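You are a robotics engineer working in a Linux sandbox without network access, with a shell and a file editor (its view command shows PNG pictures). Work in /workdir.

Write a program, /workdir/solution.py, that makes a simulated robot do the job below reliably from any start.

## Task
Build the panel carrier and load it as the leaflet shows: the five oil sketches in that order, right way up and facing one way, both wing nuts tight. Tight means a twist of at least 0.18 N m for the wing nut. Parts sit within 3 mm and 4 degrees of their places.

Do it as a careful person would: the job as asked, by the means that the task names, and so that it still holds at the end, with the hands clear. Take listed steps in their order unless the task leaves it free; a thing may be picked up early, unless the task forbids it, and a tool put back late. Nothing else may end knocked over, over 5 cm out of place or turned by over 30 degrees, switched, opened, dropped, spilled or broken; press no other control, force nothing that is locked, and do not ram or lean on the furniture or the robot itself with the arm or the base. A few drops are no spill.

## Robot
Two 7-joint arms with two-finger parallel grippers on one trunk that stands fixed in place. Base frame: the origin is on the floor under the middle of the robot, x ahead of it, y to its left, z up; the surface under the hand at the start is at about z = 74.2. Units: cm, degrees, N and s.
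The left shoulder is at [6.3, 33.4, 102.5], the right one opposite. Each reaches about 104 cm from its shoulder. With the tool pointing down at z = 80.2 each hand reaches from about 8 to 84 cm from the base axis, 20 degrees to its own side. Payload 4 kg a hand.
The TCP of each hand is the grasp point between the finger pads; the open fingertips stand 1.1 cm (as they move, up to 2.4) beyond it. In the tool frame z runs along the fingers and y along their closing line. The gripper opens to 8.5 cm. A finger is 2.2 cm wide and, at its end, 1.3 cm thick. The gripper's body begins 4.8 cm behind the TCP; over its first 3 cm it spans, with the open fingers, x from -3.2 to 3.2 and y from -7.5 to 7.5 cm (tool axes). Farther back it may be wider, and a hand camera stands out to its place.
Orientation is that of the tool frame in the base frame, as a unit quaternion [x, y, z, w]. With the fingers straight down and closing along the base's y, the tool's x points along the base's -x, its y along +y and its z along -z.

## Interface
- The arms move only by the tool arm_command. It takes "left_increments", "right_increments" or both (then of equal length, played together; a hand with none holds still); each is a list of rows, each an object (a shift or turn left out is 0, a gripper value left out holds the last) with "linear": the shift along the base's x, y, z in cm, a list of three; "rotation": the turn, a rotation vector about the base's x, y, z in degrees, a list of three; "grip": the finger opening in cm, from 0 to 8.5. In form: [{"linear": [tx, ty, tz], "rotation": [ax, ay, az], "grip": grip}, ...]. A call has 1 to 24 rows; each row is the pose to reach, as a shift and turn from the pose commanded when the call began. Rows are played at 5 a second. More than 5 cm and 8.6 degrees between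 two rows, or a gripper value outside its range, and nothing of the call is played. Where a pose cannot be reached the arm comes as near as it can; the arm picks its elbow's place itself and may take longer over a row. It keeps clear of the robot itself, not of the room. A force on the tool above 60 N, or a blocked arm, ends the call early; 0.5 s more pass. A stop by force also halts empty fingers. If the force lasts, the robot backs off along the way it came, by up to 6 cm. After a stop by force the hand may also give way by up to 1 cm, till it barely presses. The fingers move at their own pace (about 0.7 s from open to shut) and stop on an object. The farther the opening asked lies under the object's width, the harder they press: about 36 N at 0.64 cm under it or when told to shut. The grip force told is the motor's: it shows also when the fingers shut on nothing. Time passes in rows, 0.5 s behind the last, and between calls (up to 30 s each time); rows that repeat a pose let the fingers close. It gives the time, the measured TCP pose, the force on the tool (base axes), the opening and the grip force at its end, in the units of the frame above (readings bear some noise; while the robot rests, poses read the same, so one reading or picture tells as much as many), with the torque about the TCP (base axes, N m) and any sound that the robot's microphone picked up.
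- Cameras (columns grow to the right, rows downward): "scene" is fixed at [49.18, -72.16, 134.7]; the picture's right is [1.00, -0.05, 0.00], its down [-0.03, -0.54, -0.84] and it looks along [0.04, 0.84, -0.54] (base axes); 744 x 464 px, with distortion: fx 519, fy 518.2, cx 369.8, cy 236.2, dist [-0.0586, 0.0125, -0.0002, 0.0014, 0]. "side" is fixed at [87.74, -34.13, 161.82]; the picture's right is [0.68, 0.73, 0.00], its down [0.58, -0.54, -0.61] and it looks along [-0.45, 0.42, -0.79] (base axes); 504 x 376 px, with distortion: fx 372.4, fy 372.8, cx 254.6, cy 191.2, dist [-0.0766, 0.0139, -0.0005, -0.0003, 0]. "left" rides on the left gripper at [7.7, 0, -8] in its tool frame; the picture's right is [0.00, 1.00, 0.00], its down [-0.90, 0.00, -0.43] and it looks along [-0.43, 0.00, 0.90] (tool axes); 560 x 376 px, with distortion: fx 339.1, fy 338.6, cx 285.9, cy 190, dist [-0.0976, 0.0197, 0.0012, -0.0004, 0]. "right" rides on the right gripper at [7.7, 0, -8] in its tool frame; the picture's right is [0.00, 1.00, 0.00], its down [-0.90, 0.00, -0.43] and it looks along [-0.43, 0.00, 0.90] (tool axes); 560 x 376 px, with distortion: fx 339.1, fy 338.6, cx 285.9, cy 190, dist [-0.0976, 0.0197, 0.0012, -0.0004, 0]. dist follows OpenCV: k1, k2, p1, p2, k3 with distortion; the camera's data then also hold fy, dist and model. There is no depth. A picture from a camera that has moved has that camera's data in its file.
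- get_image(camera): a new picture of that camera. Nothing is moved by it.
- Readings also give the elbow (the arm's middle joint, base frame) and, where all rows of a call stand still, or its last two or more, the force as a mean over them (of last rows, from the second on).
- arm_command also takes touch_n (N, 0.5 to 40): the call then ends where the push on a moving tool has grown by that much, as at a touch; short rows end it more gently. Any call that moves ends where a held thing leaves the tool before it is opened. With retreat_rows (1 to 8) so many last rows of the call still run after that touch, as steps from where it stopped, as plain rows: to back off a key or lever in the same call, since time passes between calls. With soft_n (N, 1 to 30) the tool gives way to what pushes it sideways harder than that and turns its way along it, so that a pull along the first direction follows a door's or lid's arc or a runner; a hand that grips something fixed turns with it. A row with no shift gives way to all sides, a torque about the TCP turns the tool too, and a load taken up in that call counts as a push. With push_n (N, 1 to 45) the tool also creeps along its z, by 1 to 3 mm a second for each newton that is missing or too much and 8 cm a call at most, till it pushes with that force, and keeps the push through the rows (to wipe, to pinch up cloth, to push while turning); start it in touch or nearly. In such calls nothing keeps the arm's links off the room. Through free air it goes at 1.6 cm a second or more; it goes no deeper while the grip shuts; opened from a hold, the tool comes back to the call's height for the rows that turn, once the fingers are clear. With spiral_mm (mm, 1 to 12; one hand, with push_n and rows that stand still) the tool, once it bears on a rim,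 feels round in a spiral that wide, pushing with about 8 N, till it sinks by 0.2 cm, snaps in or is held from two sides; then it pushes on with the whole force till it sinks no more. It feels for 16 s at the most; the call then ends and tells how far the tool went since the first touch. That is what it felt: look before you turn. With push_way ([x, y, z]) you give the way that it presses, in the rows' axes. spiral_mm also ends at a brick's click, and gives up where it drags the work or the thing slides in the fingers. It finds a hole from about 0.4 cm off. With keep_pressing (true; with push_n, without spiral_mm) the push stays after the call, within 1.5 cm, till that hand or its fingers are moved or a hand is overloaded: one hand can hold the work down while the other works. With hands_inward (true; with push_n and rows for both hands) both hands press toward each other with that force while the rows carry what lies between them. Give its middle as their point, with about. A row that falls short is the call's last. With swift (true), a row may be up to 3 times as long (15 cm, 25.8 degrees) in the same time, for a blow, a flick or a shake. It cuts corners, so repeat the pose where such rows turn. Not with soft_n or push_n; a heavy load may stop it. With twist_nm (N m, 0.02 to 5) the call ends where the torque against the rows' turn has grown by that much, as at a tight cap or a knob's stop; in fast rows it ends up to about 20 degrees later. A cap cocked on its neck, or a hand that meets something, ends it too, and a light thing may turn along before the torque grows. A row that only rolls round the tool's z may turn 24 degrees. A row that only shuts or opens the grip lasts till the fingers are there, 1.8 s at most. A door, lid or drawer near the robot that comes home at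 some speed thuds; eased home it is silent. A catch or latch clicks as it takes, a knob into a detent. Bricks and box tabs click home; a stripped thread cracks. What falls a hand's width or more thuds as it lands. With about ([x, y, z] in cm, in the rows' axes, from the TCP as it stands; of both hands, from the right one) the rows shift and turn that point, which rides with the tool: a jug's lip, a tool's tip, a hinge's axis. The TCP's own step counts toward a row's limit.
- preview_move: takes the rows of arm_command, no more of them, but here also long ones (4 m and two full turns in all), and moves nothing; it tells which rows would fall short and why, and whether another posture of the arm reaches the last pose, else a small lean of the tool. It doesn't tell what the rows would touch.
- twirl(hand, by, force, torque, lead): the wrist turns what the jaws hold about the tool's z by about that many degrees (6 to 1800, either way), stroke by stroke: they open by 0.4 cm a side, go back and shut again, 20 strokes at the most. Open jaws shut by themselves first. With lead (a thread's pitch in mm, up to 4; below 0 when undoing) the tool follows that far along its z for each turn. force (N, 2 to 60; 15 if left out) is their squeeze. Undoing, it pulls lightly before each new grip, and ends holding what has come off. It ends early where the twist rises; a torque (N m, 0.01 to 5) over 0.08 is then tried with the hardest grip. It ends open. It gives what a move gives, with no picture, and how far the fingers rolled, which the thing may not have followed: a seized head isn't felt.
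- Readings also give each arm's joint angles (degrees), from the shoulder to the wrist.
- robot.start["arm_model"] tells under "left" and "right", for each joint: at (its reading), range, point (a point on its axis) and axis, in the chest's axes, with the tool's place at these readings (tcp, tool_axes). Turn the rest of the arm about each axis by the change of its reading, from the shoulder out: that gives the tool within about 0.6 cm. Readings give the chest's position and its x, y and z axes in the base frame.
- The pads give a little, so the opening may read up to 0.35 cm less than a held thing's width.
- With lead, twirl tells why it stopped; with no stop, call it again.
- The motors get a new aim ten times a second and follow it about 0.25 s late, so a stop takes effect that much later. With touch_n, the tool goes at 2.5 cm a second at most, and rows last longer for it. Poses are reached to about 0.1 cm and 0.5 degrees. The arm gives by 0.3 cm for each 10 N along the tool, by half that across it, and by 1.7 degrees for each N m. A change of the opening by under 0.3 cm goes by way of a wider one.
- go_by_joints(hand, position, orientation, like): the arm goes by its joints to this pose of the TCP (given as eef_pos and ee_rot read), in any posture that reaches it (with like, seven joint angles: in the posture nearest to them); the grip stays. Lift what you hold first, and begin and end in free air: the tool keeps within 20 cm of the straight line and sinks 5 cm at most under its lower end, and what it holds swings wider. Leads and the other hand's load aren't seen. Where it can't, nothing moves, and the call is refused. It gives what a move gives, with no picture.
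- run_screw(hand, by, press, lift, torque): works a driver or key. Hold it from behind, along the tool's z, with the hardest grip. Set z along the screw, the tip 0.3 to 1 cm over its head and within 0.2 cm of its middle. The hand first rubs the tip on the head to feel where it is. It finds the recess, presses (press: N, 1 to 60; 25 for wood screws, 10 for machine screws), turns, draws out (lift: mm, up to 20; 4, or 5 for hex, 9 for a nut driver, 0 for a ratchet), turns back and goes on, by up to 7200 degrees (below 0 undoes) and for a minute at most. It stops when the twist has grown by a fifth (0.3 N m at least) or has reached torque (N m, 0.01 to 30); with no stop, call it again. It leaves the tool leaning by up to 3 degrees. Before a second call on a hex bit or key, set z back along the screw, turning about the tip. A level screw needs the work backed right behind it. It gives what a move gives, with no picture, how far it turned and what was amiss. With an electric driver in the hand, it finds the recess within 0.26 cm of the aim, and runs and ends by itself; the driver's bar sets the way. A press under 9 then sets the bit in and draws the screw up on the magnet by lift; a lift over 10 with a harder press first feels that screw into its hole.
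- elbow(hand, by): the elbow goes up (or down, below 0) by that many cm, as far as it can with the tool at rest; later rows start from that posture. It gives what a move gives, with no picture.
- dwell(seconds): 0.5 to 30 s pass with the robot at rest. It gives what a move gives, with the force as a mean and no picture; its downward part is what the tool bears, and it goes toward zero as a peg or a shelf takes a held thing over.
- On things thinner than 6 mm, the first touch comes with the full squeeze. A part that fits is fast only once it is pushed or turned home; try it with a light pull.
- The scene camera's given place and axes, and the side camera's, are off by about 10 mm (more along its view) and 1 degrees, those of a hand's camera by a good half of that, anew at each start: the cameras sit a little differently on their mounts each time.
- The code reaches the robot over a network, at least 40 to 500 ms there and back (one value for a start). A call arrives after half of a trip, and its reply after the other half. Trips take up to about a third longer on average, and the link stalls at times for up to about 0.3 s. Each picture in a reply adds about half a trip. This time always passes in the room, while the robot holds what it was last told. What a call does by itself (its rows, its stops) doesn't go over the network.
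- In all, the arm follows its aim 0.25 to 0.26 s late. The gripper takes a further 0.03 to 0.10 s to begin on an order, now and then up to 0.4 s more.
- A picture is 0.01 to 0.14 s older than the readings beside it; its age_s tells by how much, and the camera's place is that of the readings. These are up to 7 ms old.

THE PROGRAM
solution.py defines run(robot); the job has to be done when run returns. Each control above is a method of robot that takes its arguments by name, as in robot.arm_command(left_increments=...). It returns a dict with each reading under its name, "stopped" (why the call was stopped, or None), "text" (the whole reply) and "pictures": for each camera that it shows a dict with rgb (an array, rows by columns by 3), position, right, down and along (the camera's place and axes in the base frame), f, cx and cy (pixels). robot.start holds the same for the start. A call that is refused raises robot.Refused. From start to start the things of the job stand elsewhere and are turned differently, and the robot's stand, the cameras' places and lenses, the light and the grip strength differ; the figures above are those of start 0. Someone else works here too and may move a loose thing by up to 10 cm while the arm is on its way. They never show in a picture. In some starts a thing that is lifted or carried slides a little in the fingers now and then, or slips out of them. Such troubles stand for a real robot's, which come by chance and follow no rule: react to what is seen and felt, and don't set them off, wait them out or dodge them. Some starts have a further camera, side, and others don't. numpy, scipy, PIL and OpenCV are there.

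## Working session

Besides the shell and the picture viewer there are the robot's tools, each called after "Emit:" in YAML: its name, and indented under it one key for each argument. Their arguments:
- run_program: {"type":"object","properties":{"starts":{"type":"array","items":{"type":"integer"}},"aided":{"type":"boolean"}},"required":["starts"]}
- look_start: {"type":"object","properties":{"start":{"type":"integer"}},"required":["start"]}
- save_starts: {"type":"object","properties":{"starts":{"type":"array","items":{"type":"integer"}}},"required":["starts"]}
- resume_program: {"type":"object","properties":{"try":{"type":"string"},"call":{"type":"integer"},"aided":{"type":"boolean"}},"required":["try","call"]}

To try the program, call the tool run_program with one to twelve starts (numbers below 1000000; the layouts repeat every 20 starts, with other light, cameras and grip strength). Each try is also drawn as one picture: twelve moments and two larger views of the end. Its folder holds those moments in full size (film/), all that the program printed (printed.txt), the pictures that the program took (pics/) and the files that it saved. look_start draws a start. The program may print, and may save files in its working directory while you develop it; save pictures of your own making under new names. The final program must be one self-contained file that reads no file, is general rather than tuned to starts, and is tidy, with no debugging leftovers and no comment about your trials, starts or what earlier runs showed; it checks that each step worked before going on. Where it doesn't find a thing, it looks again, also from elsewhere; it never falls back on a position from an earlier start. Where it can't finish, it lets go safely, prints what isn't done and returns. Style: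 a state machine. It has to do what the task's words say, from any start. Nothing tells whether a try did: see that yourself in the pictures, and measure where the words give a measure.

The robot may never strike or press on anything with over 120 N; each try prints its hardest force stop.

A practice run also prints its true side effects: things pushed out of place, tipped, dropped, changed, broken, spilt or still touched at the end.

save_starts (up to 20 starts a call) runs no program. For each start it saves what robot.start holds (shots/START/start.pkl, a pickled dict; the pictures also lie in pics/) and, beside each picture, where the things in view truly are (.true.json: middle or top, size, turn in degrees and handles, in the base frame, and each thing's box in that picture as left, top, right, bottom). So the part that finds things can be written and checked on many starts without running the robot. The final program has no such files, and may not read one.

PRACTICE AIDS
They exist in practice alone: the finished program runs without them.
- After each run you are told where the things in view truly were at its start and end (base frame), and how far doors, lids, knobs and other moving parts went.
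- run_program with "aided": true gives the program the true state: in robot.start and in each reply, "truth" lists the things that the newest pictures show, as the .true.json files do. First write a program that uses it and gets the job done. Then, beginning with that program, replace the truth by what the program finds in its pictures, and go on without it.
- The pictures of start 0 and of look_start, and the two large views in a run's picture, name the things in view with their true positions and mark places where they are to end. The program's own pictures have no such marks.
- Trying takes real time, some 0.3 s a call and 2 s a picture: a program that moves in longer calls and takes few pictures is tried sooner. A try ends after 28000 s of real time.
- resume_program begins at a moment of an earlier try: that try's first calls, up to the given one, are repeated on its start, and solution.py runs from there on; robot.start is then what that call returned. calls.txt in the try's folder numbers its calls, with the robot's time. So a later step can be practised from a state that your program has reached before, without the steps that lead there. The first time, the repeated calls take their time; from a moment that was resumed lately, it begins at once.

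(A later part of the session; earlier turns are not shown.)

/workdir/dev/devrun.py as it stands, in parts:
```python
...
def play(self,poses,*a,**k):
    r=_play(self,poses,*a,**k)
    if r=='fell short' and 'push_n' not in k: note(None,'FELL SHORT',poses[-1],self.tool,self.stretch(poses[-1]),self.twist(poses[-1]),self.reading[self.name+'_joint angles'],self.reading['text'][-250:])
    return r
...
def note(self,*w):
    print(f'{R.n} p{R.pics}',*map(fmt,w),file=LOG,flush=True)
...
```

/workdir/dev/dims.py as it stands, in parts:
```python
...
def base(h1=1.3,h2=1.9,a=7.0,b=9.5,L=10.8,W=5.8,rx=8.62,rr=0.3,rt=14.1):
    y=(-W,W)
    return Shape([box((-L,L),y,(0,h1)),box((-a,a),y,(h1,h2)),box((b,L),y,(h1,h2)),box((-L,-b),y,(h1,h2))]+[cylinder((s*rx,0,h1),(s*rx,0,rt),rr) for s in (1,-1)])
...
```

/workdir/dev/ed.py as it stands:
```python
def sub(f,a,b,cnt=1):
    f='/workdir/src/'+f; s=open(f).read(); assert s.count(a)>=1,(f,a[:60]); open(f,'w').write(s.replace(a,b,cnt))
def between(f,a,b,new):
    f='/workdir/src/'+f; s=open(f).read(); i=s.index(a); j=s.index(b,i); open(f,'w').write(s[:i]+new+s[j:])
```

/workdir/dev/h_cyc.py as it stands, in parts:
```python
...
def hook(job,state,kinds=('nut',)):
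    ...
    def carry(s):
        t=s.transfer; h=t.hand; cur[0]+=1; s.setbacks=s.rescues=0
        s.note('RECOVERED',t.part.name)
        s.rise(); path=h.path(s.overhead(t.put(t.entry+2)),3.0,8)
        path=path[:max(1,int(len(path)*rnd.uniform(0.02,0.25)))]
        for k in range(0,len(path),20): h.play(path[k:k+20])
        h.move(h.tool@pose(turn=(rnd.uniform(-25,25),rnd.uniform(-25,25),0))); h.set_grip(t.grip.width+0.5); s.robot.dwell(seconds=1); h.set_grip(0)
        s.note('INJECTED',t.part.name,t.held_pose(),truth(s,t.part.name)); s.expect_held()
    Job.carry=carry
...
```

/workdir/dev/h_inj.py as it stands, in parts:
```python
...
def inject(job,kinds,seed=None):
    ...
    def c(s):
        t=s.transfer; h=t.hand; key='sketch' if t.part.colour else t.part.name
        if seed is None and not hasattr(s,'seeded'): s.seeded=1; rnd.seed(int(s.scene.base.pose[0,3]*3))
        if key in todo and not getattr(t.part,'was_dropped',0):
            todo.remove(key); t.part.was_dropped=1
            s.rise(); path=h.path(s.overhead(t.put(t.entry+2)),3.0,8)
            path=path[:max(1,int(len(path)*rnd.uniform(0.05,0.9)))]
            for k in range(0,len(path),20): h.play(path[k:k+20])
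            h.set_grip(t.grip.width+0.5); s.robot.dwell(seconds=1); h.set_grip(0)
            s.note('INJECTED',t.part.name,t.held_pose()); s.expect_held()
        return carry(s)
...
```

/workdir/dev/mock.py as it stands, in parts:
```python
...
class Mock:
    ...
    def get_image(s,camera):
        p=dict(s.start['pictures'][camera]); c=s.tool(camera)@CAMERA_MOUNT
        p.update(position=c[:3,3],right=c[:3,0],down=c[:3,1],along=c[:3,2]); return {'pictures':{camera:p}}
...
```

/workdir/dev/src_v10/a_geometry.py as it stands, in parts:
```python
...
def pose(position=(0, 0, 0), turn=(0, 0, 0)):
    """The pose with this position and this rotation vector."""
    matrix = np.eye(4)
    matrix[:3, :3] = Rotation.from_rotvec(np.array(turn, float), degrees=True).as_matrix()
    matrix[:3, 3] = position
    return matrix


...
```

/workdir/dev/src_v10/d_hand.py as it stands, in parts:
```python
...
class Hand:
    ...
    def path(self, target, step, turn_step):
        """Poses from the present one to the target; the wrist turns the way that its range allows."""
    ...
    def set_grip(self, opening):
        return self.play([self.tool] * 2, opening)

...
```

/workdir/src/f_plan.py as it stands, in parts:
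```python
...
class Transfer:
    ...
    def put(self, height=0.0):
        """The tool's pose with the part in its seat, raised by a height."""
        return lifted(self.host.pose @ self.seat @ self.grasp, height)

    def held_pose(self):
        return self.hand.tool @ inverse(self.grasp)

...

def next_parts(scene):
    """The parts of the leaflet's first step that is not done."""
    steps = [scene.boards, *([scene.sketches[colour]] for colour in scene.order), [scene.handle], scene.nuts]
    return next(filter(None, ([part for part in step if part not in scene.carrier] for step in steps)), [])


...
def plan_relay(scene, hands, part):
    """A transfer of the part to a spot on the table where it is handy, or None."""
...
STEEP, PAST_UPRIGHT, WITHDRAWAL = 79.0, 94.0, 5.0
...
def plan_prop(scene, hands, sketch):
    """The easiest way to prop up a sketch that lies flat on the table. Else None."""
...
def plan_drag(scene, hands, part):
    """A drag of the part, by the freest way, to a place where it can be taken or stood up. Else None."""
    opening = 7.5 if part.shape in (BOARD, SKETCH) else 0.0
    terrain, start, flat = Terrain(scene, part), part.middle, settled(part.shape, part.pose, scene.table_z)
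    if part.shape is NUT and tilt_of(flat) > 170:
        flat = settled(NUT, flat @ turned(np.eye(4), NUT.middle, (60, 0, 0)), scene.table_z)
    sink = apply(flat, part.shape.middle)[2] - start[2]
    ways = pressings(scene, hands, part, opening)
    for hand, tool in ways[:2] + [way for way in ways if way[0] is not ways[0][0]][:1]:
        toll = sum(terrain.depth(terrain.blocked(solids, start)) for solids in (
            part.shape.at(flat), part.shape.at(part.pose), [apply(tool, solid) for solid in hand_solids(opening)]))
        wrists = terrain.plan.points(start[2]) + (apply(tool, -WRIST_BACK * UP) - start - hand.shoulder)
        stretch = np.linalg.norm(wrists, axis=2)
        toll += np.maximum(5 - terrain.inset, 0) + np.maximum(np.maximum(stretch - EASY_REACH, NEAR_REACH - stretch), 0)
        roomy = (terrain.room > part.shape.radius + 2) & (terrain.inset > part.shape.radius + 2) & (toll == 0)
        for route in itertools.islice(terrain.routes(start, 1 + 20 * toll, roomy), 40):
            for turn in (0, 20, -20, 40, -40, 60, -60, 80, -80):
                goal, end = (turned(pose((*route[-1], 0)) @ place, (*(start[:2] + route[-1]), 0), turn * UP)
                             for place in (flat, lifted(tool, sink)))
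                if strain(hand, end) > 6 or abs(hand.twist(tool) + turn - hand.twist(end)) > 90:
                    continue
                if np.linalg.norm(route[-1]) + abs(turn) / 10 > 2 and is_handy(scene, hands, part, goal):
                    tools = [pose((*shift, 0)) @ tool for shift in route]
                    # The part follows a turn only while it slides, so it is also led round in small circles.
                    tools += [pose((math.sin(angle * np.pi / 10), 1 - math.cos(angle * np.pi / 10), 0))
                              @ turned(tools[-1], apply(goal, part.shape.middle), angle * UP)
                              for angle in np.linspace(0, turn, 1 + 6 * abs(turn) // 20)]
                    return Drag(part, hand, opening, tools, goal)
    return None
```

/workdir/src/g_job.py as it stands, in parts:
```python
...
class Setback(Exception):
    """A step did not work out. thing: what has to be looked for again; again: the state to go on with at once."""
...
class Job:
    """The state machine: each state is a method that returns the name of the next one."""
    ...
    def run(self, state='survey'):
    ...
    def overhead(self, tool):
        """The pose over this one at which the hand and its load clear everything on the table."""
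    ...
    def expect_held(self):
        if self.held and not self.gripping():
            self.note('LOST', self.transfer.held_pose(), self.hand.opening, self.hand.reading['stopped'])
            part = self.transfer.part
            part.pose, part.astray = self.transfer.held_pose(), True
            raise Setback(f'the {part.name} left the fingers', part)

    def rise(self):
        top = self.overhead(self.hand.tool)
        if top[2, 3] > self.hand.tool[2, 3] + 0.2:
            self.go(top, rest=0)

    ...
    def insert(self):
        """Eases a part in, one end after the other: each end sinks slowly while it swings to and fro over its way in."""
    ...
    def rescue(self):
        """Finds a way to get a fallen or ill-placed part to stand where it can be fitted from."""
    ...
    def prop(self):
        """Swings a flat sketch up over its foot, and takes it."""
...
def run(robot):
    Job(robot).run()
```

```bash
cd /workdir; grep -h -E "FELL|SKIP" runs/061_*/log.txt | cut -c1-150; ls runs/061_start9 runs/061_start9/film; python - <<'EOF'
from PIL import Image
import glob
ims=[]
for s in (9,12,13,24):
    im=Image.open(f'runs/061_start{s}/film.png'); print(im.size); ims.append(im)
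EOF
```

```text
94 p30 FELL purple 0.37 [36.85 -25.58 92.20 | -0.1 -1.0 -51.1] [([38.2, -24.7, 80.3], -54.0, 21)]
109 p34 FELL blue 0.91 [35.15 -7.83 92.52 | -0.4 -0.7 -9.8] [([33.3, -7.1, 87.5], -15.0, 37)]
124 p38 FELL green 0.40 [32.91 -26.96 92.32 | -0.3 -0.8 -48.9] [([34.1, -26.5, 77.1], -67.0, 90)]
139 p42 FELL yellow 0.21 [51.48 -27.72 92.22 | -0.2 -0.0 -61.6] [([51.6, -27.8, 81.6], -62.0, 0)]
154 p46 FELL red 0.82 [34.88 -14.39 92.39 | 0.0 -0.5 -12.5] [([35.1, -14.3, 79.2], -12.0, 0)]
97 p31 FELL purple 0.13 [38.43 -14.44 92.30 | 0.2 0.2 -118.3] [([39.9, -14.8, 76.8], -110.0, 90)]
112 p35 FELL blue 0.82 [39.29 -1.52 92.52 | 0.6 0.0 -155.0] [([42.8, 0.0, 79.1], -177.0, 14)]
127 p39 FELL green 0.88 [36.01 2.96 92.25 | 0.4 -0.0 -159.1] [([38.0, 1.2, 76.3], -87.0, 90)]
142 p43 FELL yellow 0.39 [48.32 -12.86 92.32 | 0.7 0.1 -128.6] [([58.8, -15.9, 76.2], -99.0, 92)]
157 p47 FELL red 0.28 [42.02 -13.29 92.21 | 0.7 0.1 -121.5] [([38.5, -8.9, 77.7], -126.0, 93)]
94 p30 FELL purple 0.67 [45.41 -9.50 92.17 | 0.7 0.7 -148.0] [([49.9, -6.5, 79.2], -148.0, 0)]
109 p34 FELL blue 0.63 [50.65 -11.11 92.06 | 1.7 0.8 -140.5] [([51.3, -10.7, 79.2], -140.0, 0)]
124 p38 FELL green 0.58 [43.00 -9.49 92.38 | 1.6 0.1 -140.7] [([43.7, -9.3, 79.2], -140.0, 0)]
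139 p42 FELL yellow 0.49 [54.43 -12.04 92.28 | 1.1 0.4 -133.7] [([55.7, -12.9, 79.0], -135.0, 17)]
154 p46 FELL red 0.82 [47.18 -0.61 92.27 | 1.4 0.5 -158.0] [([15.7, -24.2, 3.2], 151.0, 82)]
96 p30 FELL purple 0.49 [47.69 -17.43 92.24 | 0.0 -0.1 -88.1] [([52.3, -17.9, 75.7], -166.0, 80)]
111 p34 FELL blue 0.48 [53.55 -18.80 92.18 | 0.1 0.3 -88.6] [([58.4, -15.3, 75.5], -94.0, 96)]
126 p38 FELL green 0.77 [43.65 -11.57 92.16 | -0.1 -0.2 -86.8] [([43.6, -11.6, 91.4], -87.0, 0)]
141 p42 FELL yellow 0.81 [48.15 -9.61 92.31 | 0.3 -0.2 -86.7] [([41.9, -2.8, 76.2], -163.0, 90)]
156 p46 FELL red 0.34 [49.30 -23.19 92.33 | 0.1 0.1 -89.6] [([55.4, -22.6, 76.9], -89.0, 93)]
runs/061_start9:
calls.txt
film
film.png
log.txt
pics
printed.txt
s0000_survey.pkl
s0030_choose.pkl
s0030_pick.pkl
s0039_lift.pkl
s0040_carry.pkl
s0045_thread_board.pkl
s0048_seat.pkl
s0050_release.pkl
s0052_check.pkl
s0053_choose.pkl
s0053_pick.pkl
s0063_lift.pkl
s0064_carry.pkl
s0069_thread_board.pkl
s0074_seat.pkl
s0075_release.pkl
s0077_check.pkl
s0078_pick.pkl
s0090_lift.pkl
s0096_pick.pkl
s0105_lift.pkl
s0111_pick.pkl
s0120_lift.pkl
s0126_pick.pkl
s0135_lift.pkl
s0141_pick.pkl
s0150_lift.pkl
s0156_finish.pkl
solution.py
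truth.jsonl

runs/061_start9/film:
00_0s.png
01_21s.png
02_48s.png
03_102s.png
04_127s.png
05_153s.png
06_174s.png
07_236s.png
08_272s.png
09_316s.png
10_359s.png
11_393s.png
(1280, 1000)
(1280, 1000)
(1280, 1000)
(1280, 1000)
```

```bash
cd /workdir; cp -r src dev/src_prop; cat > /tmp/e2.py <<'EOF'
import sys; sys.path.insert(0,'/workdir/dev')
from ed import *
between('f_plan.py',"STEEP, PAST_UPRIGHT, WITHDRAWAL","class Drag:","")
between('g_job.py',"    def prop(self):","    # ------------------------------------------------------------ states: the wing nuts","")
EOF
python /tmp/e2.py; diff -u dev/src_v10/f_plan.py src/f_plan.py; diff -u dev/src_v10/g_job.py src/g_job.py; cat src/e_scene.py src/e_stray.py
```

```text
--- dev/src_v10/f_plan.py	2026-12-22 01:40:05.986636094 +0000
+++ src/f_plan.py	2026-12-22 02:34:13.172196182 +0000
@@ -36,12 +36,18 @@
         yield mirror @ half @ pointing_down(point, yaw, pitch) @ pose((aside, 0, beyond)) @ roll, 6.0
 
 
-# The first grip of each kind is the one for fitting; the others only serve to fetch a part from an awkward place.
+def off_centre(grasps, shifts):
+    return [(pose((shift, 0, 0)) @ tips, cost + abs(shift)) for tips, cost in grasps for shift in shifts]
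+
+
+# The first grip of each kind is the usual one for fitting; the others serve to fetch a part from an awkward place.
 GRIPS = {
     BOARD: [Grip(2.4, 4.2, from_above(7.4, 9.1, (0, 15, -10)), looks=((-7, 0), (0, 0))),
             Grip(2.4, 4.2, from_above(7.4, 9.1, (30, -25))),
             Grip(2.4, 4.2, from_aside((-3.7, 0, 9.0), 0, (30, 45, 60), 1.5, mirrors=(np.eye(4), FLIP)))],
-    SKETCH: [Grip(0.4, 2.2, from_above(6.6, 8.3, (5, 15, 25, -12)), looks=((-5, 4), (-2, 0)))],
+    SKETCH: [Grip(0.4, 2.2, from_above(6.6, 8.3, (5, 15, 25, -12)), looks=((-5, 4), (-2, 0))),
+             Grip(0.4, 1.8, off_centre(from_above(7.5, 8.8, (5, 20, -12, -25)), (0, -2.5, 2.5, -4, 4, -5.2, 5.2)),
+                  looks=((-5, 4), (-2, 0)))],
     HANDLE: [Grip(0.9, 3.0, from_above(1.9, GRIP_Z, (-15, -25, 0)), looks=((-2, 4), (0, 0))),
              Grip(0.9, 3.0, from_above(2.4, GRIP_Z, (20, 35, -35))),
              Grip(0.9, 2.4, from_aside((4.5, 0, 2.5), 90, (60, -60, 88, -88), 0.45))],
@@ -167,13 +173,14 @@
 
 def plan(scene, hands, part, seats):
     """The easiest transfer of a part to one of some seats in the carrier, or None."""
-    options, grip = [], GRIPS[part.shape][0]
-    for hand, (grasp, cost) in itertools.product(hands, grip.grasps):
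-        best = min((Transfer(part, hand, grip, grasp, scene.base, seat) for seat in seats), key=Transfer.put_strain)
-        best.cost = cost + best.put_cost(scene)
-        if best.cost < math.inf:
-            best.cost += best.take_cost(scene)
-        options.append(best)
+    options = []
+    for hand, grip in itertools.product(hands, GRIPS[part.shape][:2 if part.colour and part.astray else 1]):
+        for grasp, cost in grip.grasps:
+            best = min((Transfer(part, hand, grip, grasp, scene.base, seat) for seat in seats), key=Transfer.put_strain)
+            best.cost = cost + best.take_cost(scene)
+            if best.cost < math.inf:
+                best.cost += best.put_cost(scene)
+            options.append(best)
     return cheapest(options)
 
 
@@ -243,6 +250,8 @@
     with scene.supposing(part, right_way_up(part.shape, place), astray=not stands(part.shape, place)):
         if not part.astray:
             options = [plan_fitting(scene, hands, [part])]
+        elif part.colour:
+            options = [plan_prop(scene, hands, part)]
         else:
             options = itertools.chain([plan_hoist(scene, hands, part)], fetchings(scene, hands, part))
         return any(option and option.cost < 9 for option in options)
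@@ -276,6 +285,13 @@
 NIP, NIP_LEAN, SWIVEL, ARMS_APART = np.array([0.0, 9.0, 1.5]), 15.0, 65.0, 22.0
 
 
+def crowding(hands, tools):
+    """How near to each other the arms are at two tool poses; infinite where they are too near."""
+    first, second = (hand.limb(tool) for hand, tool in zip(hands, tools))
+    gap = cKDTree(first).query(second)[0].min()
+    return max(0.0, ARMS_APART + 3 - gap) * 2 if gap > ARMS_APART else math.inf
+
+
 class Hoist:
     """Standing a flat board up: a corner of each hand's shut fingers nips a side of it near one end, so lightly that
     the board swivels between them, and they swing that end up over the other. At the last they turn with it.
@@ -294,9 +310,7 @@
                 self.grasps.append(grasp)
         for nip in self.nips(3):
             if self.cost < math.inf:
-                right, left = (hand.limb(nip @ grasp) for hand, grasp in zip(hands, self.grasps))
-                gap = cKDTree(right).query(left)[0].min()
-                self.cost += max(0.0, ARMS_APART + 3 - gap) * 2 if gap > ARMS_APART else math.inf
+                self.cost += crowding(hands, [nip @ grasp for grasp in self.grasps])
 
     def outward(self, hand):
         return self.hinge[:3, 0] * np.sign(self.hinge[1, 0]) * hand.side
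@@ -313,8 +327,8 @@
             tips = apply(tool, np.vstack(fingers(0)[::3]))
             grasp = pose((side * BOARD.high[0], 0, 0) - tips[np.argmin(side * tips[:, 0])]) @ tool
             if apply(nips[0] @ grasp, SHUT_HAND.corners)[:, 2].min() > scene.table_z + 0.1:
-                crowding = max(0.0, 3 - (side * apply(grasp, SHUT_HAND.corners)[:, 0]).min())
-                options.append((2 * crowding + np.mean([strain(hand, nip @ grasp) for nip in nips]), grasp))
+                overhang = max(0.0, 3 - (side * apply(grasp, SHUT_HAND.corners)[:, 0]).min())
+                options.append((2 * overhang + np.mean([strain(hand, nip @ grasp) for nip in nips]), grasp))
         for cost, grasp in sorted((option for option in options if option[0] < math.inf), key=lambda option: option[0]):
             tools = [pose(self.outward(hand)) @ nip @ grasp for nip in nips]
             cost += cramp(scene, SHUT_HAND, tools + [lifted(tools[0], 6)], self.board)
--- dev/src_v10/g_job.py	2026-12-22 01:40:05.986446024 +0000
+++ src/g_job.py	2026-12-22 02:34:13.174453903 +0000
@@ -302,13 +302,19 @@
         self.see_loose(part, views[1:])
         self.see_loose(part, views)
         self.go(transfer.take(over - 0.8), rest=0)
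-        blocked = hand.move(transfer.take(), step=0.5, touch_n=4)
+        return self.take_hold(over)
+
+    def take_hold(self, over):
+        """Goes the last way to the part and shuts the fingers on it; over: how far to draw back if that fails."""
+        transfer = self.transfer
+        hand, part = transfer.hand, transfer.part
+        blocked = hand.move(transfer.take(), step=0.5, turn_step=4, touch_n=4)
         if not blocked:
             hand.set_grip(0)
         self.note('gripped', blocked, hand.opening, hand.reading[hand.name + '_grasp_force'], inverse(transfer.take()) @ hand.tool)
         if blocked or not self.gripping():
             self.scene.failed_takes.append(transfer.take())
-            hand.set_grip(grip.opening)
+            hand.set_grip(transfer.grip.opening)
             hand.move(transfer.take(over), step=1.0, touch_n=8)
             raise Setback(f'the fingers did not get hold of the {part.name}', part)
         self.holder = hand
@@ -506,7 +512,7 @@
             return 'give_up'
         self.transfer = None if part.colour else plan_relay(scene, hands, part)
         if not self.transfer or self.transfer.cost > 35:
-            for state, planner in (('hoist', plan_hoist), ('drag', plan_drag)):
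+            for state, planner in (('hoist', plan_hoist), ('prop', plan_prop), ('drag', plan_drag)):
                 self.manoeuvre = planner(scene, hands, part)
                 if self.manoeuvre:
                     return state


# ---------------------------------------------------------------- what stands where

TABLE = ((18, -58), (84, 55))
# How far a guess may be off, along and about a thing's own axes.
ON_TABLE = (0.5, 0.5, 0.01, 0.02, 0.02, 5)
IN_STAND = (0.5, 0.5, 0.01, 1.0, 0.02, 5)
IN_CARRIER = (0.3, 0.3, 0.2, 0.3, 0.3, 2)
LEAST_SUPPORT = 0.4


class Look:
    """How a kind of thing is searched for: by a template of some cue at a level over its foot."""

    def __init__(self, cue, level, template, radius, yaws, least_score, foot=0.0, freedom=ON_TABLE):
        self.cue, self.level, self.template, self.radius, self.yaws = cue, level, template, radius, yaws
        self.least_score, self.foot, self.freedom = least_score, foot, freedom


LOOKS = {
    'base': Look('wood', 1.5, footprint(BASE, 1.0, 1.5), 14.5, (0, 180), 0.55),
    'board': Look('wood', BOARD_TOP, footprint(BOARD, 10.8, 1.0), 7.2, (0, 360), 0.55),
    'handle': Look('wood', BAR_TOP, footprint(HANDLE, 1.0, 1.0), 12.0, (0, 180), 0.5),
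    'nut': Look('yellow', 1.3, footprint(NUT, 0.97, 1.2), 3.8, (0, 180), 0.45),
    'leaflet': Look('paper', 0.0, lower_edge, 24.5, (-135, -45), 0.6),
    **{colour: Look(colour, SKETCH_TOP, top_edge, 10.0, (0, 360), 0.5, SLOT_Z, IN_STAND) for colour in HUES},
}


def best_views(views, shape, place, count=6):
    points = apply(place, shape.points[::7])
    merit = [view.unblocked(points).mean() / np.linalg.norm(view.camera()[:3, 3] - place[:3, 3]) ** 0.5
             for view in views]
    return [views[k] for k in np.argsort(merit)[::-1][:count] if merit[k] > 0.02]


def gap_between(shape, place, other):
    """About how far a shape at a place is from another thing."""
    relative = inverse(other.pose) @ place
    reach = np.linalg.norm(shape.corners, axis=1).max() + np.linalg.norm(other.shape.corners, axis=1).max()
    if np.linalg.norm(relative[:3, 3]) > reach + 5:
        return 5.0
    return min(other.shape.clearance(apply(relative, shape.points)).min(),
               shape.clearance(apply(inverse(relative), other.shape.points)).min())


class Scene:
    """The things of the job. The carrier is the base with all that has been fitted to it."""

    def __init__(self, table_z):
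        self.table_z, self.outline = table_z, None
        self.base, self.handle = Thing('base', BASE, np.eye(4)), Thing('handle', HANDLE)
        self.leaflet = Thing('leaflet', LEAFLET)
        self.boards = [Thing('board', BOARD) for _ in range(2)]
        self.nuts = [Thing('nut', NUT) for _ in range(2)]
        self.sketches = {colour: Thing(colour, SKETCH) for colour in HUES}
        self.stand, self.table = Thing('stand', STAND), Thing('table', None, np.eye(4))
        self.sought = [*self.boards, self.handle, self.leaflet, *self.sketches.values(), *self.nuts]
        self.things = [self.base, self.stand, *self.sought]
        self.carrier, self.order, self.slots = [self.base], None, {}
        self.failed_takes = []

    def loose(self):
        return [thing for thing in self.sought if thing not in self.carrier]

    def parts_of(self, host):
        return self.carrier if host is self.base else [host]

    def others(self, *left_out):
        return [thing for thing in self.things if thing.pose is not None and not thing.lost and thing not in left_out]

    def carrier_parts(self):
        return [Thing(part.name, part.shape, inverse(self.base.pose) @ part.pose) for part in self.carrier]

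    def move_carrier(self, place):
        change = place @ inverse(self.base.pose)
        for part in self.carrier:
            part.pose = change @ part.pose

    @contextlib.contextmanager
    def supposing(self, thing, place, astray):
        """Has a thing at another place for a while."""
        last, thing.pose, thing.astray = (thing.pose, thing.astray), place, astray
        try:
            yield
        finally:
            thing.pose, thing.astray = last

    def room(self, shape, place, *left_out):
        return min(gap_between(shape, place, thing) for thing in self.others(*left_out))

    def facing(self, sketch, place, views):
        """Above 0 if the views show that a sketch at that place has its paint in front (-y), below 0 if behind."""
        votes = []
        for view in views:
            camera = unit(apply(inverse(place), view.camera()[:3, 3]) - SKETCH_TOP * UP)
            if abs(camera[1]) > 0.12:
                side = np.sign(camera[1])
                face = apply(place, [(x, 0.22 * side, z) for x in range(-6, 7) for z in range(3, 10)])
                rgb = sample(view.balanced(), view.project(face)[None])
                votes += list(side * (bare(rgb) - paint(rgb, sketch.name))[0, view.unblocked(face, self.others(sketch))])
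        return sum(votes) / (len(votes) + 20)

    def level(self, place, foot=0.0):
        return upright((*place[:2, 3], self.table_z + foot), yaw_of(place))

    def fit_stray(self, thing, guess, views):
        shape = thing.shape
        freedom = [0.2 + shape.radius / 20] * 3 + [3 + 25 / shape.radius] * 3
        return fit_edges(alone(shape), guess, best_views(views, shape, guess), freedom, self.others(thing),
                         pivot=shape.middle)

    def fit_resting(self, thing, guess, views):
        frame = pose(apply(guess, thing.shape.middle))
        part = Thing('', thing.shape, inverse(frame) @ guess)
        fit = fit_edges([part], frame, best_views(views, thing.shape, guess), ON_TABLE, self.others(thing), 14)
        return Fit(fit.pose @ part.pose, fit.support)

    def fit_loose(self, thing, guess, views):
        look, top = LOOKS[thing.name], thing.shape.high * UP
        guesses = [self.level(guess, look.foot) @ pose(turn=yaw * UP) for yaw in ((0, 18, -18) if thing.shape is NUT else [0])]
        fit = max((fit_edges(alone(thing.shape), guess, views, look.freedom, self.others(thing), 14, top, thing.colour)
                   for guess in guesses), key=lambda fit: fit.support)
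        return Fit(self.level(fit.pose @ pose(top), look.foot), fit.support, fit.cross_support)

    def fit_carrier(self, guess, views, *left_out):
        return fit_edges(self.carrier_parts(), self.level(guess), views, ON_TABLE, self.others(*self.carrier, *left_out))

    def guesses(self, thing, views, region):
        """The likely places of a loose thing in a region, with their scores, best first."""
        look = LOOKS[thing.name]
        z = self.table_z + look.foot + look.level
        found = [(score, self.level(place, look.foot))
                 for score, place in candidates(views, look.cue, z, look.template, look.radius, look.yaws, region)]
        return [(score, place) for score, place in found if score > look.least_score and not self.taken(thing, place)]

    def search(self, thing, views, guesses):
        """The pose, near one of the guesses, that the views bear out best, or None."""
        if thing.colour and guesses:
            guesses = [(guesses[0][0], guesses[0][1] @ pose((along, 0, 0))) for along in (0, -1.3, 1.3)]
        found = []
        for score, place in guesses:
            fit = self.fit_loose(thing, place, best_views(views, thing.shape, place))
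            if fit.support > LEAST_SUPPORT:
                found.append((score + fit.support, fit.pose))
            if len(found) == 3:
                break
        if not found:
            return None
        place = max(found, key=lambda entry: entry[0])[1]
        if thing.colour and self.facing(thing, place, views) < 0:
            return place @ HALF_TURN
        return place

    def search_carrier(self, views, region=TABLE, *left_out):
        """Looks for the carrier by its base and by the tops of its boards. Returns whether it was found."""
        fits = []
        for shape, name in ((BASE, 'base'), (BOARD, 'board')):
            look, parts = LOOKS[name], [part for part in self.carrier_parts() if part.shape is shape]
            if not parts:
                continue
            z = self.table_z + parts[0].pose[2, 3] + look.level
< truncated lines 287-294 >
...    if fits:
            self.move_carrier(max(fits, key=lambda entry: entry[0])[1])
        return bool(fits)

    def search_loose(self, things, views, region=TABLE):
        """Finds some standing things anew. Returns those that were not found; they stay as they were known."""
        last = {thing: (thing.pose, thing.lost, thing.astray) for thing in things}
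        # The sketches hide one another, so all are placed roughly before any is fitted.
        for thing in things:
            thing.pose, thing.lost, thing.astray = None, False, False
        rough = {sketch: self.guesses(sketch, views, region) for sketch in things if sketch.colour}
        for sketch, guesses in rough.items():
            sketch.pose = guesses[0][1] if guesses else None
        self.place_stand()
        for thing in things:
            thing.pose = self.search(thing, views, rough[thing] if thing.colour else self.guesses(thing, views, region))
        self.place_stand()
        unseen = [thing for thing in things if thing.pose is None]
        for thing in unseen:
            thing.pose, thing.lost, thing.astray = last[thing]
        return unseen

    def review(self, views, centre):
        """Looks whether the carrier and the parts near a point are still in their places; marks those that are not."""
        fit = self.fit_carrier(self.base.pose, views)
        if fit.support > LEAST_SUPPORT + 0.1:
            self.move_carrier(fit.pose)
        for thing in self.others(*self.carrier, self.stand, self.leaflet):
            if not thing.colour and np.linalg.norm(thing.middle - centre) < 20:
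                fit = self.fit_resting(thing, thing.pose, views)
                self.note('review', thing.name, fit.support)
                thing.lost = fit.support < LEAST_SUPPORT
                thing.pose = thing.pose if thing.lost else fit.pose

    def find(self, thing, views, region):
        """Finds a lost part in a region, standing or not. Returns whether it was found."""
        if thing.colour and not thing.astray:
            return thing not in self.search_loose([s for s in self.loose() if s.colour and not s.astray], views, region)
        guesses = [(1, self.stand.pose @ pose(self.slots[thing]))] if thing.colour else self.guesses(thing, views, region)
        return self.hunt(thing, views, region, self.search(thing, views, guesses))

    def hunt(self, thing, views, region, standing=None):
        """Finds a thing however it lies; standing: a place where it seems to stand. Returns whether it was found."""
        clues, shape = Clues(self, thing, views), thing.shape
        guesses = [guess for place in clues.likely_poses(region)[:4] for guess in look_alikes(shape, place)]
        fits = [self.fit_stray(thing, guess, views) for guess in guesses]
        rests = distinct([settled(shape, fit.pose, self.table_z) for fit in sorted(fits, key=lambda f: -f.support)], shape)
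        rests = [self.fit_resting(thing, settled(shape, guess, self.table_z), views) for place in rests[:3]
                 for guess in look_alikes(shape, place) if self.room(shape, place, thing) > -0.5]
        spots = [] if standing is None else [self.fit_loose(thing, standing, best_views(views, shape, standing))]
        fits = [fit for fit in fits + rests if fit.support > LEAST_SUPPORT - 0.05] + spots
        merits = [clues.merit_of(fit.pose) for fit in fits]
        self.note('hunt', thing.name, *[(round(m, 2), round(f.support, 2), 'R' * (f in rests) + 'S' * (f in spots), round(tilt_of(f.pose))) for m, f in zip(merits, fits)])
        if not fits or (not spots and max(merits) < 0.15):
            return False
        best = max(zip(fits, merits), key=lambda entry: entry[0].support + entry[1] / max(0.3, *merits)
                   + 0.15 * (entry[0] in rests) + 0.25 * (entry[0] in spots))[0]
        thing.astray = not (best in spots or best in rests and stands(shape, best.pose))
        if thing.colour and thing.astray:
            thing.pose = self.orient_sketch(thing, best.pose, views)
        else:
            thing.pose = standing if best in spots else right_way_up(shape, best.pose)
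        return True

    def orient_sketch(self, sketch, place, views):
        """Of the four poses with one outline: that with the paint where it shows, and least turned since the fall."""
        places = [turned(place, apply(place, SKETCH.middle), 180 * way) for way in (np.zeros(3), *place[:3, :3].T)]
        places = [place for place in places if sketch.pose is None or place[:3, 0] @ sketch.pose[:3, 0] >= 0]
        return max(places, key=lambda place: self.facing(sketch, place, views))

    def place_stand(self):
        """The stand lies under its sketches: in their middle while it is full, and after that it moves with them."""
        inside = [sketch for sketch in self.others(*self.carrier) if sketch.colour and not sketch.astray]
        if len(inside) == len(self.sketches):
            middle = np.median([sketch.pose[:2, 3] for sketch in inside], 0)
            self.stand.pose = upright((*middle, self.table_z), yaw_of(inside[0].pose))
            self.slots = {sketch: apply(inverse(self.stand.pose), sketch.pose[:3, 3]) for sketch in inside}
        elif inside and self.slots:
            yaw = yaw_of(self.stand.pose) + wrap(yaw_of(inside[0].pose) - yaw_of(self.stand.pose), 180)
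            self.stand.pose = upright(inside[0].pose[:3, 3], yaw) @ pose(-self.slots[inside[0]])

    def taken(self, thing, place):
        """Whether the thing at that place would lie inside another one."""
        core = apply(place, (thing.shape.solids[0] + thing.shape.solids[0].mean(0)) / 2)
        core = np.vstack([core, core.mean(0)])
        return any(other.shape.clearance(apply(inverse(other.pose), core)).min() < 0
                   for other in self.others(thing, self.stand))


# ---------------------------------------------------------------- things that have fallen

# The ways, in a part's frame, that can point down when it rests on the table.
UNDERSIDES = {BOARD: np.vstack([np.eye(3), -np.eye(3)]), SKETCH: [(0, 1, 0), (0, -1, 0)],
              HANDLE: [(0, 0, -1), (0, 0.953, 0.302), (0, -0.953, 0.302)],
              NUT: [(0, 0, -1), (0, 0, 1), (0, 0.887, 0.462), (0, -0.887, 0.462), *box((-0.3, 0.3), (-0.954, 0.954), [0])]}


class Terrain:
    """The height of all things but some, on a level grid."""

    def __init__(self, scene, *left_out):
        self.plan = Plan(scene.outline[:, :2].min(0) - 15, scene.outline[:, :2].max(0) + 15, 0.7)
        solids = [solid for thing in scene.others(*left_out) for solid in thing.shape.at(thing.pose)]
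        self.tops = np.maximum(relief(solids, self.plan.xy, 0.4)[1], scene.table_z - 5)
        table = relief([np.vstack([scene.outline, scene.outline - UP])], self.plan.xy, 0)[1]
        self.inset, self.room = self.depth(np.isfinite(table)), self.depth(self.tops < scene.table_z)

    def blocked(self, solids, origin):
        """For each cell, whether the solids would meet anything if they were shifted level from the origin to there."""
        solids = [solid - np.multiply(origin, (1, 1, 0)) for solid in solids]
        reach = self.plan.step * math.ceil(np.abs(np.vstack(solids)[:, :2]).max() / self.plan.step + 1)
        low = relief(solids, Plan((-reach, -reach), (reach + 0.1, reach + 0.1), self.plan.step).xy, 0.4)[0][::-1, ::-1]
        near = low < self.tops.max() + 1
        return ndimage.grey_dilation(self.tops, footprint=near, structure=-np.where(near, low, 0), mode='nearest') > -0.3

    def depth(self, area):
        """How far each cell lies inside an area."""
        return ndimage.distance_transform_edt(area) * self.plan.step

    def routes(self, start, toll, goals):
        """The cheapest routes from a point to some of the goal cells, in the order of their cost, as level shifts."""
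        cells = np.arange(toll.size).reshape(toll.shape)
        steps = [(cells[1:-1, 1:-1].ravel(), np.roll(cells, way, (0, 1))[1:-1, 1:-1].ravel(), math.hypot(*way))
                 for way in ((1, 0), (0, 1), (1, 1), (1, -1))]
        sources, targets, costs = np.hstack([(a, b, length * (toll.flat[a] + toll.flat[b])) for a, b, length in steps])
        graph = coo_array((costs, (sources.astype(np.int32), targets.astype(np.int32))), shape=(toll.size,) * 2)
        first, points = cells[self.plan.index(start)], self.plan.xy.reshape(-1, 2)
        totals, before = csgraph.dijkstra(graph.tocsr(), directed=False, indices=first, return_predecessors=True)
        for goal in sorted(cells[::4, ::4][goals[::4, ::4]], key=totals.__getitem__):
            route = [goal]
            while route[-1] != first:
                route.append(before[route[-1]])
            yield points[route[::-1]] - points[first]


class Clues:
    """Where some views show a missing thing's stuff that no other thing accounts for (1), and where they lack it (-1)."""

    def __init__(self, scene, thing, views):
        self.shape, self.views, self.table_z = thing.shape, views, scene.table_z
        self.images = [self._image(scene, thing, view) for view in views]
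        terrain = Terrain(scene, thing)
        self.plan, self.ground = terrain.plan, np.maximum(ndimage.grey_dilation(terrain.tops, 3), scene.table_z)

    @staticmethod
    def _image(scene, thing, view):
        def clear_of(things):
            return ~view.cover([solid for other in things for solid in other.shape.at(other.pose)])

        rgb, others = view.balanced(), scene.others(thing)
        open_table, colour = clear_of(others), 'yellow' if thing.shape is NUT else thing.colour
        stuff = timber(rgb) * open_table * (0.4 + 0.6 * (bare(rgb) if thing.colour else 1 - bare(rgb)))
        if colour:
            alike = [other for other in others
                     if other is scene.leaflet or colour == ('yellow' if other.shape is NUT else other.colour)]
            stuff = np.maximum(0.8 * stuff, paint(rgb, colour) * clear_of(alike))
        if thing.shape is HANDLE:
            dark = np.clip((85 - rgb.max(2)) / 15, 0, 1) * np.clip((18 - np.ptp(rgb, axis=2)) / 6, 0, 1)
            stuff = np.maximum(stuff, dark * view.cover([scene.outline]))
        worth = (stuff - (1 - stuff) * open_table) * ~view.finger_mask()
        return cv2.GaussianBlur(worth.astype(np.float32), (0, 0), 1.0)

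    def merit(self, turns, middles):
        """How much of the clues the shape covers in each of many poses, less a toll for hanging in the air."""
        patches, normals = self.shape.patches
        points = np.einsum('nij,kj->nki', turns, patches - self.shape.middle) + middles[:, None]
        total = 0
        for image, view in zip(self.images, self.views):
            way = view.camera()[:3, 3] - middles
            span = np.linalg.norm(way, axis=1, keepdims=True)
            sizes = np.abs(np.einsum('nij,ni->nj', turns, way / span) @ normals.T) * (35 / span) ** 2
            total = total + (sizes * sample(image, view.project(points))).sum(1)
        gap = (points[..., 2] - self.ground[self.plan.index(points)]).min(1)
        return 2 * total / len(self.views) - 0.1 * np.maximum(gap - 0.1 * self.shape.radius, 0)

    def merit_of(self, place):
        return float(self.merit(place[None, :3, :3], apply(place, [self.shape.middle]))[0])

    def likely_poses(self, region, count=8000):
        """The distinct poses in a region that cover the clues best: many are drawn, and the good ones improved."""
        shape, random = self.shape, np.random.default_rng(0)
        plan = Plan(*region, 0.6)
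        grid = np.array([plan.points(self.table_z + height) for height in np.arange(0.3, 17, 0.8)])
        worth = np.array([sum(sample(image, view.project(layer)) for image, view in zip(self.images, self.views))
                          for layer in grid]).ravel()
        odds = np.maximum(worth - 0.4 * worth.max(), 0).astype(float) ** 2
        if worth.max() < 0.5:
            return []
        middles = grid.reshape(-1, 3)[random.choice(len(odds), count, p=odds / odds.sum())]
        middles += 0.15 * shape.radius * random.normal(size=middles.shape)
        middles[:count // 4, 2] = self.table_z
        square = Rotation.create_group('O')[random.integers(24, size=count // 2)]
        level = Rotation.from_rotvec(random.uniform(0, 2 * np.pi, (count // 2, 1)) * UP) * square
        turns = np.vstack([level.as_matrix(), Rotation.random(count // 2, random_state=0).as_matrix()])

        def merit_over_table():
            middles[:, 2] = np.maximum(middles[:, 2], self.table_z - (turns[:, 2] @ (shape.corners - shape.middle).T).min(1))
            return self.merit(turns, middles)

        merits = merit_over_table()
        for kept, scale in zip((160, 100, 80, 50, 40, 40, 25, 20, 20, 20), np.geomspace(0.3, 0.015, 10)):
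            each = 4000 // kept
            parents = np.repeat(np.argsort(-merits)[:kept], each)
            noise = scale * random.normal(size=(len(parents), 6)) * (random.random((len(parents), 6)) < 0.6)
            noise[::each] = 0
            turns = Rotation.from_rotvec(noise[:, :3]).as_matrix() @ turns[parents]
            middles = middles[parents] + 0.7 * shape.radius * noise[:, 3:]
            merits = merit_over_table()
            best = merits.reshape(kept, each).argmax(1) + each * np.arange(kept)
            turns, middles, merits = turns[best], middles[best], merits[best]
        return distinct([from_axes(middles[k], turns[k].T) @ pose(-shape.middle) for k in np.argsort(-merits)], shape)


def distinct(places, shape):
    """Leaves out the poses at which the shape covers nearly the same ground as at an earlier one."""
    found = []
    for place in places:
        points = apply(place, shape.points[::5])
        if all(shape.clearance(apply(inverse(other), points)).max() > 0.06 * shape.radius for other in found):
            found.append(place)
    return found


def settled(shape, place, table_z):
    """The nearest pose in which a part rests on the table."""
    down = min(np.array(UNDERSIDES[shape]) @ place[:3, :3].T, key=lambda way: way[2])
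    place = turned(place, apply(place, shape.middle), angle_between(down, -UP) * unit(np.cross(down, -UP)))
    return lifted(place, table_z - apply(place, shape.corners)[:, 2].min())


def look_alikes(shape, place):
    """The poses that give nearly the same outline: a board is almost square, and the slim parts may be rolled over."""
    if shape is BOARD:
        return [place @ turned(turned(np.eye(4), shape.middle, (0, quarter, 0)), shape.middle, (0, 0, half))
                for quarter in (0, 90) for half in (0, 180)]
    pivot = shape.middle if shape is NUT else BAR_TOP / 2 * UP
    return [place @ turned(np.eye(4), pivot, (roll, 0, 0)) for roll in ((0,) if shape is SKETCH else (0, 112, -112))]


def right_way_up(shape, place):
    """Either end of a board may be its top."""
    return place @ FLIP if shape is BOARD and place[2, 2] < 0 else place


def stands(shape, place, within=5):
    return tilt_of(right_way_up(shape, place)) < within
```

```bash
cd /workdir; cp dev/src_v10/g_job.py src/g_job.py; cat > /tmp/e3.py <<'EOF'
import sys; sys.path.insert(0,'/workdir/dev')
from ed import *
sub('f_plan.py',"""        elif part.colour:
            options = [plan_prop(scene, hands, part)]
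""","")
sub('f_plan.py',"opening = 7.5 if part.shape in (BOARD, SKETCH) else 0.0","opening = 7.5 if part.shape is BOARD else 0.0")
sub('g_job.py',"""        self.transfer = None if part.colour else plan_relay(scene, hands, part)
        if not self.transfer or self.transfer.cost > 35:
""","""        if part.colour:
            raise Setback(f'the {part.name} cannot be gripped where it is', part)
        self.transfer = plan_relay(scene, hands, part)
        if not self.transfer or self.transfer.cost > 35:
""")
EOF
python /tmp/e3.py; grep -n "SKETCH\|colour" src/f_plan.py | cut -c1-140
cat > dev/h_sk.py <<'EOF'
"""practice hook: lets each sketch go once on its way, and has it recovered"""
from hx import *
import random, carrier
def hook(job,state):
    carry=Job.carry; rnd=random.Random(); rescue=Job.rescue
    def c(s):
        t=s.transfer; h=t.hand
        if not hasattr(s,'seeded'): s.seeded=1; rnd.seed(int(s.scene.base.pose[0,3]*3)+1)
        if t.part.colour and not getattr(t.part,'was_dropped',0):
            t.part.was_dropped=1
            s.rise(); path=h.path(s.overhead(t.put(t.entry+2)),3.0,8); share=rnd.uniform(0.0,0.9)
            path=path[:max(1,int(len(path)*share))]
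            for k in range(0,len(path),20): h.play(path[k:k+20])
            h.set_grip(0.9); s.robot.dwell(seconds=1.5); h.set_grip(0)
            tr=s.robot.get_image(camera='scene')['truth']
            s.note('INJECTED',t.part.name,round(share,2),t.held_pose(),[(x['centre'],x['yaw'],x['tilt']) for x in tr if t.part.name in x['name']]); s.expect_held()
        return carry(s)
    def r(s):
        part=next_parts(s.scene)[0]
        if part.colour and s.rescues>=1:
            s.note('ABANDONED',part.name); s.scene.order=s.scene.order; gone.append(part); s.rescues=s.setbacks=0; return 'choose'
        return rescue(s)
    gone=[]; nxt=carrier.next_parts
    def np_(scene):
        steps=[scene.boards,*([scene.sketches[k]] for k in scene.order)]
        return next(filter(None,([p for p in st if p not in scene.carrier and p not in gone] for st in steps)),[])
    carrier.next_parts=np_; globals()['next_parts']=np_
    Job.carry=c; Job.rescue=r
    job.run(state)
EOF
sh dev/build.sh; cd dev; timeout 250 python -u mock.py 0.03 5 | tail -2; cd ..; sh dev/hook0.sh h_sk
```

```text
48:    SKETCH: [Grip(0.4, 2.2, from_above(6.6, 8.3, (5, 15, 25, -12)), looks=((-5, 4), (-2, 0))),
112:            return STAND.high[2] - SLOT_Z if self.part.colour else 0.0
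113:        return (HOUSING_Z + BOARD_TOP if self.part.colour else ROD_TOP) - self.seat[2, 3]
177:    for hand, grip in itertools.product(hands, GRIPS[part.shape][:2 if part.colour and part.astray else 1]):
194:    steps = [scene.boards, *([scene.sketches[colour]] for colour in scene.order), [scene.handle], scene.nuts]
207:        seats = [[pose((0, (2 - scene.order.index(part.colour)) * GROOVE_PITCH, DECK_Z))]]
The carrier is built and loaded, and both nuts are tight.
5 369 {'survey': 1, 'choose': 13, 'pick': 12, 'lift': 11, 'carry': 11, 'thread_board': 2, 'seat': 8, 'release': 8, 'check': 8, 'recover': 2, 'search': 2, 'gauge': 7, 'insert': 6, 'start_nut': 2, 'straddle': 4, 'stroke': 12, 'finish': 1}
```

Emit:
run_program:
  starts: [11,15,25,28]
  aided: true

```text
start 11: the program ran to its end; ended at 636 s after 270 calls; force stops 0; side effects: none; picture: runs/062_start11/film.png
truly, at the start (base frame, cm): carrier base middle [51.4, -9.1, 81.3], turned -66.0 degrees; grooved end board middle [54.8, 16.9, 79.6], turned 80.0 degrees; grooved end board middle [47.1, 23.3, 79.6], turned -92.0 degrees; purple oil sketch middle [50.6, -30.6, 79.8], turned -90.0 degrees; blue oil sketch middle [61.8, -30.5, 79.8], turned -90.0 degrees; green oil sketch middle [45.0, -30.6, 79.8], turned -90.0 degrees; yellow oil sketch middle [67.4, -30.5, 79.8], turned -90.0 degrees; red oil sketch middle [56.2, -30.6, 79.8], turned -90.0 degrees; carrying handle middle [50.0, 30.6, 76.7], turned 11.0 degrees; wing nut middle [71.2, 3.3, 75.3], turned -7.0 degrees; wing nut middle [65.4, -5.5, 75.3], turned -63.0 degrees; slotted drying stand middle [56.2, -30.6, 75.4], turned -90.0 degrees
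truly, at the end (base frame, cm): carrier base middle [51.5, -9.1, 81.3], turned -66.0 degrees; grooved end board middle [48.0, -1.6, 81.0], turned 114.0 degrees; grooved end board middle [54.8, -16.5, 81.0], turned -66.0 degrees; purple oil sketch middle [54.7, -27.7, 82.7], turned -179.0 degrees; blue oil sketch middle [61.8, -30.5, 79.8], turned -90.0 degrees; green oil sketch middle [51.4, -9.0, 81.0], turned -66.0 degrees; yellow oil sketch middle [52.4, -12.5, 91.3], turned -71.0 degrees; red oil sketch middle [56.4, -30.6, 79.8], turned -90.0 degrees; carrying handle middle [50.0, 30.6, 76.7], turned 11.0 degrees; wing nut middle [71.2, 3.3, 75.3], turned -7.0 degrees; wing nut middle [65.4, -5.5, 75.3], turned -63.0 degrees
carry: the purple left the fingers
rescue: the purple cannot be gripped where it is
rescue: the blue cannot be gripped where it is
carry: the green left the fingers
carry: the yellow left the fingers
search: the yellow was not found nearby
survey: the yellow was not found
survey: the yellow was not found
dev stop

start 15: the program ran to its end; ended at 576 s after 231 calls; force stops 0; side effects: none; picture: runs/062_start15/film.png
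truly, at the start (base frame, cm): carrier base middle [46.5, -4.1, 81.3], turned 88.0 degrees; grooved end board middle [43.1, 11.2, 79.6], turned 82.0 degrees; grooved end board middle [54.5, 19.7, 79.6], turned -68.0 degrees; purple oil sketch middle [54.5, -34.8, 79.8], turned -106.0 degrees; blue oil sketch middle [65.3, -38.0, 79.8], turned -106.0 degrees; green oil sketch middle [49.1, -33.3, 79.8], turned -106.0 degrees; yellow oil sketch middle [70.6, -39.5, 79.8], turned -106.0 degrees; red oil sketch middle [59.9, -36.4, 79.8], turned -106.0 degrees; carrying handle middle [68.2, 11.7, 76.7], turned 90.0 degrees; wing nut middle [67.6, -21.2, 75.3], turned -147.0 degrees; wing nut middle [58.1, -22.7, 75.3], turned -118.0 degrees; slotted drying stand middle [59.9, -36.4, 75.4], turned -106.0 degrees
truly, at the end (base frame, cm): carrier base middle [46.5, -4.1, 81.3], turned 88.0 degrees; grooved end board middle [46.7, 4.1, 81.0], turned 88.0 degrees; grooved end board middle [46.2, -12.3, 81.0], turned -91.0 degrees; purple oil sketch middle [57.3, -16.6, 75.9], turned -109.0 degrees; blue oil sketch middle [63.8, -35.4, 81.6], turned -105.0 degrees; green oil sketch middle [49.1, -33.3, 79.8], turned -106.0 degrees; yellow oil sketch middle [70.6, -39.5, 79.8], turned -106.0 degrees; red oil sketch middle [59.9, -36.4, 79.8], turned -106.0 degrees; carrying handle middle [68.2, 11.7, 76.7], turned 90.0 degrees; wing nut middle [67.6, -21.2, 75.3], turned -147.0 degrees; wing nut middle [58.2, -22.7, 75.3], turned -119.0 degrees; slotted drying stand middle [59.9, -36.4, 75.4], turned -106.0 degrees; leaflet middle [85.2, 2.9, 87.5], turned -93.0 degrees
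carry: the purple left the fingers
search: the nut was not found nearby
rescue: the purple cannot be gripped where it is
search: the nut was not found nearby
carry: the blue left the fingers
search: the nut was not found nearby
dev stop

start 25: the program ran to its end; ended at 734 s after 240 calls; force stops 0; side effects: none; picture: runs/062_start25/film.png
truly, at the start (base frame, cm): carrier base middle [37.1, 2.1, 81.3], turned -61.0 degrees; grooved end board middle [31.3, 25.3, 79.6], turned 89.0 degrees; grooved end board middle [46.2, 23.9, 79.6], turned -97.0 degrees; purple oil sketch middle [47.6, -22.6, 79.8], turned -91.0 degrees; blue oil sketch middle [58.8, -22.9, 79.8], turned -91.0 degrees; green oil sketch middle [42.0, -22.5, 79.8], turned -91.0 degrees; yellow oil sketch middle [64.4, -23.0, 79.8], turned -91.0 degrees; red oil sketch middle [53.2, -22.8, 79.8], turned -91.0 degrees; carrying handle middle [61.1, 22.6, 76.7], turned -89.0 degrees; wing nut middle [56.1, 4.5, 75.3], turned 153.0 degrees; wing nut middle [56.2, -0.4, 75.3], turned 154.0 degrees; slotted drying stand middle [53.2, -22.8, 75.4], turned -91.0 degrees; leaflet middle [75.6, 14.0, 87.5], turned -91.0 degrees
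truly, at the end (base frame, cm): carrier base middle [37.1, 2.1, 81.3], turned -61.0 degrees; grooved end board middle [33.1, 9.3, 81.0], turned 119.0 degrees; grooved end board middle [41.0, -5.0, 81.0], turned -61.0 degrees; purple oil sketch middle [46.6, -18.0, 81.9], turned 3.0 degrees; blue oil sketch middle [48.0, -10.1, 79.2], turned 20.0 degrees; green oil sketch middle [41.9, -22.5, 79.8], turned -91.0 degrees; yellow oil sketch middle [58.0, -8.5, 75.6], turned -58.0 degrees; red oil sketch middle [50.8, -14.0, 79.8], turned -65.0 degrees; carrying handle middle [61.1, 22.6, 76.7], turned -89.0 degrees; wing nut middle [56.1, 4.5, 75.3], turned 153.0 degrees; wing nut middle [58.2, 1.3, 75.3], turned -179.0 degrees
carry: the purple left the fingers
rescue: the purple cannot be gripped where it is
carry: the blue left the fingers
rescue: the blue cannot be gripped where it is
rescue: the green cannot be gripped where it is
carry: the yellow left the fingers
rescue: the yellow cannot be gripped where it is
carry: the red left the fingers
rescue: the red cannot be gripped where it is
Not done: handle not fitted, red not fitted, yellow not fitted, green not fitted, blue not fitted, purple not fitted, nut not fitted, nut not fitted

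start 28: the program ran to its end; ended at 571 s after 191 calls; force stops 0; side effects: none; picture: runs/062_start28/film.png
truly, at the start (base frame, cm): carrier base middle [48.1, -9.4, 81.3], turned -87.0 degrees; grooved end board middle [44.4, 10.6, 79.6], turned 88.0 degrees; grooved end board middle [44.8, 26.5, 79.6], turned -71.0 degrees; purple oil sketch middle [46.9, -31.7, 79.8], turned -78.0 degrees; blue oil sketch middle [57.9, -29.3, 79.8], turned -78.0 degrees; green oil sketch middle [41.4, -32.9, 79.8], turned -78.0 degrees; yellow oil sketch middle [63.3, -28.1, 79.8], turned -78.0 degrees; red oil sketch middle [52.4, -30.5, 79.8], turned -78.0 degrees; carrying handle middle [58.6, 8.4, 76.7], turned 89.0 degrees; wing nut middle [63.7, -0.1, 75.3], turned -137.0 degrees; wing nut middle [61.2, -11.0, 75.3], turned 117.0 degrees; slotted drying stand middle [52.4, -30.5, 75.4], turned -78.0 degrees; leaflet middle [85.0, -7.8, 87.5], turned -98.0 degrees
truly, at the end (base frame, cm): carrier base middle [48.1, -9.3, 81.3], turned -88.0 degrees; grooved end board middle [48.4, -17.5, 81.0], turned -88.0 degrees; grooved end board middle [47.8, -1.1, 81.0], turned 92.0 degrees; purple oil sketch middle [49.4, -5.8, 83.4], turned -51.0 degrees; blue oil sketch middle [57.9, -29.3, 79.8], turned -78.0 degrees; green oil sketch middle [41.4, -32.9, 79.8], turned -78.0 degrees; yellow oil sketch middle [63.3, -28.1, 79.8], turned -78.0 degrees; red oil sketch middle [52.4, -30.5, 79.8], turned -78.0 degrees; carrying handle middle [58.6, 8.4, 76.7], turned 89.0 degrees; wing nut middle [63.7, -0.1, 75.3], turned -137.0 degrees; wing nut middle [61.2, -11.0, 75.3], turned 117.0 degrees; slotted drying stand middle [52.4, -30.5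, 75.4], turned -78.0 degrees
carry: the purple left the fingers
pick: a move was stopped: fell short
pick: a move was stopped: fell short
pick: a move was stopped: fell short
dev stop
```

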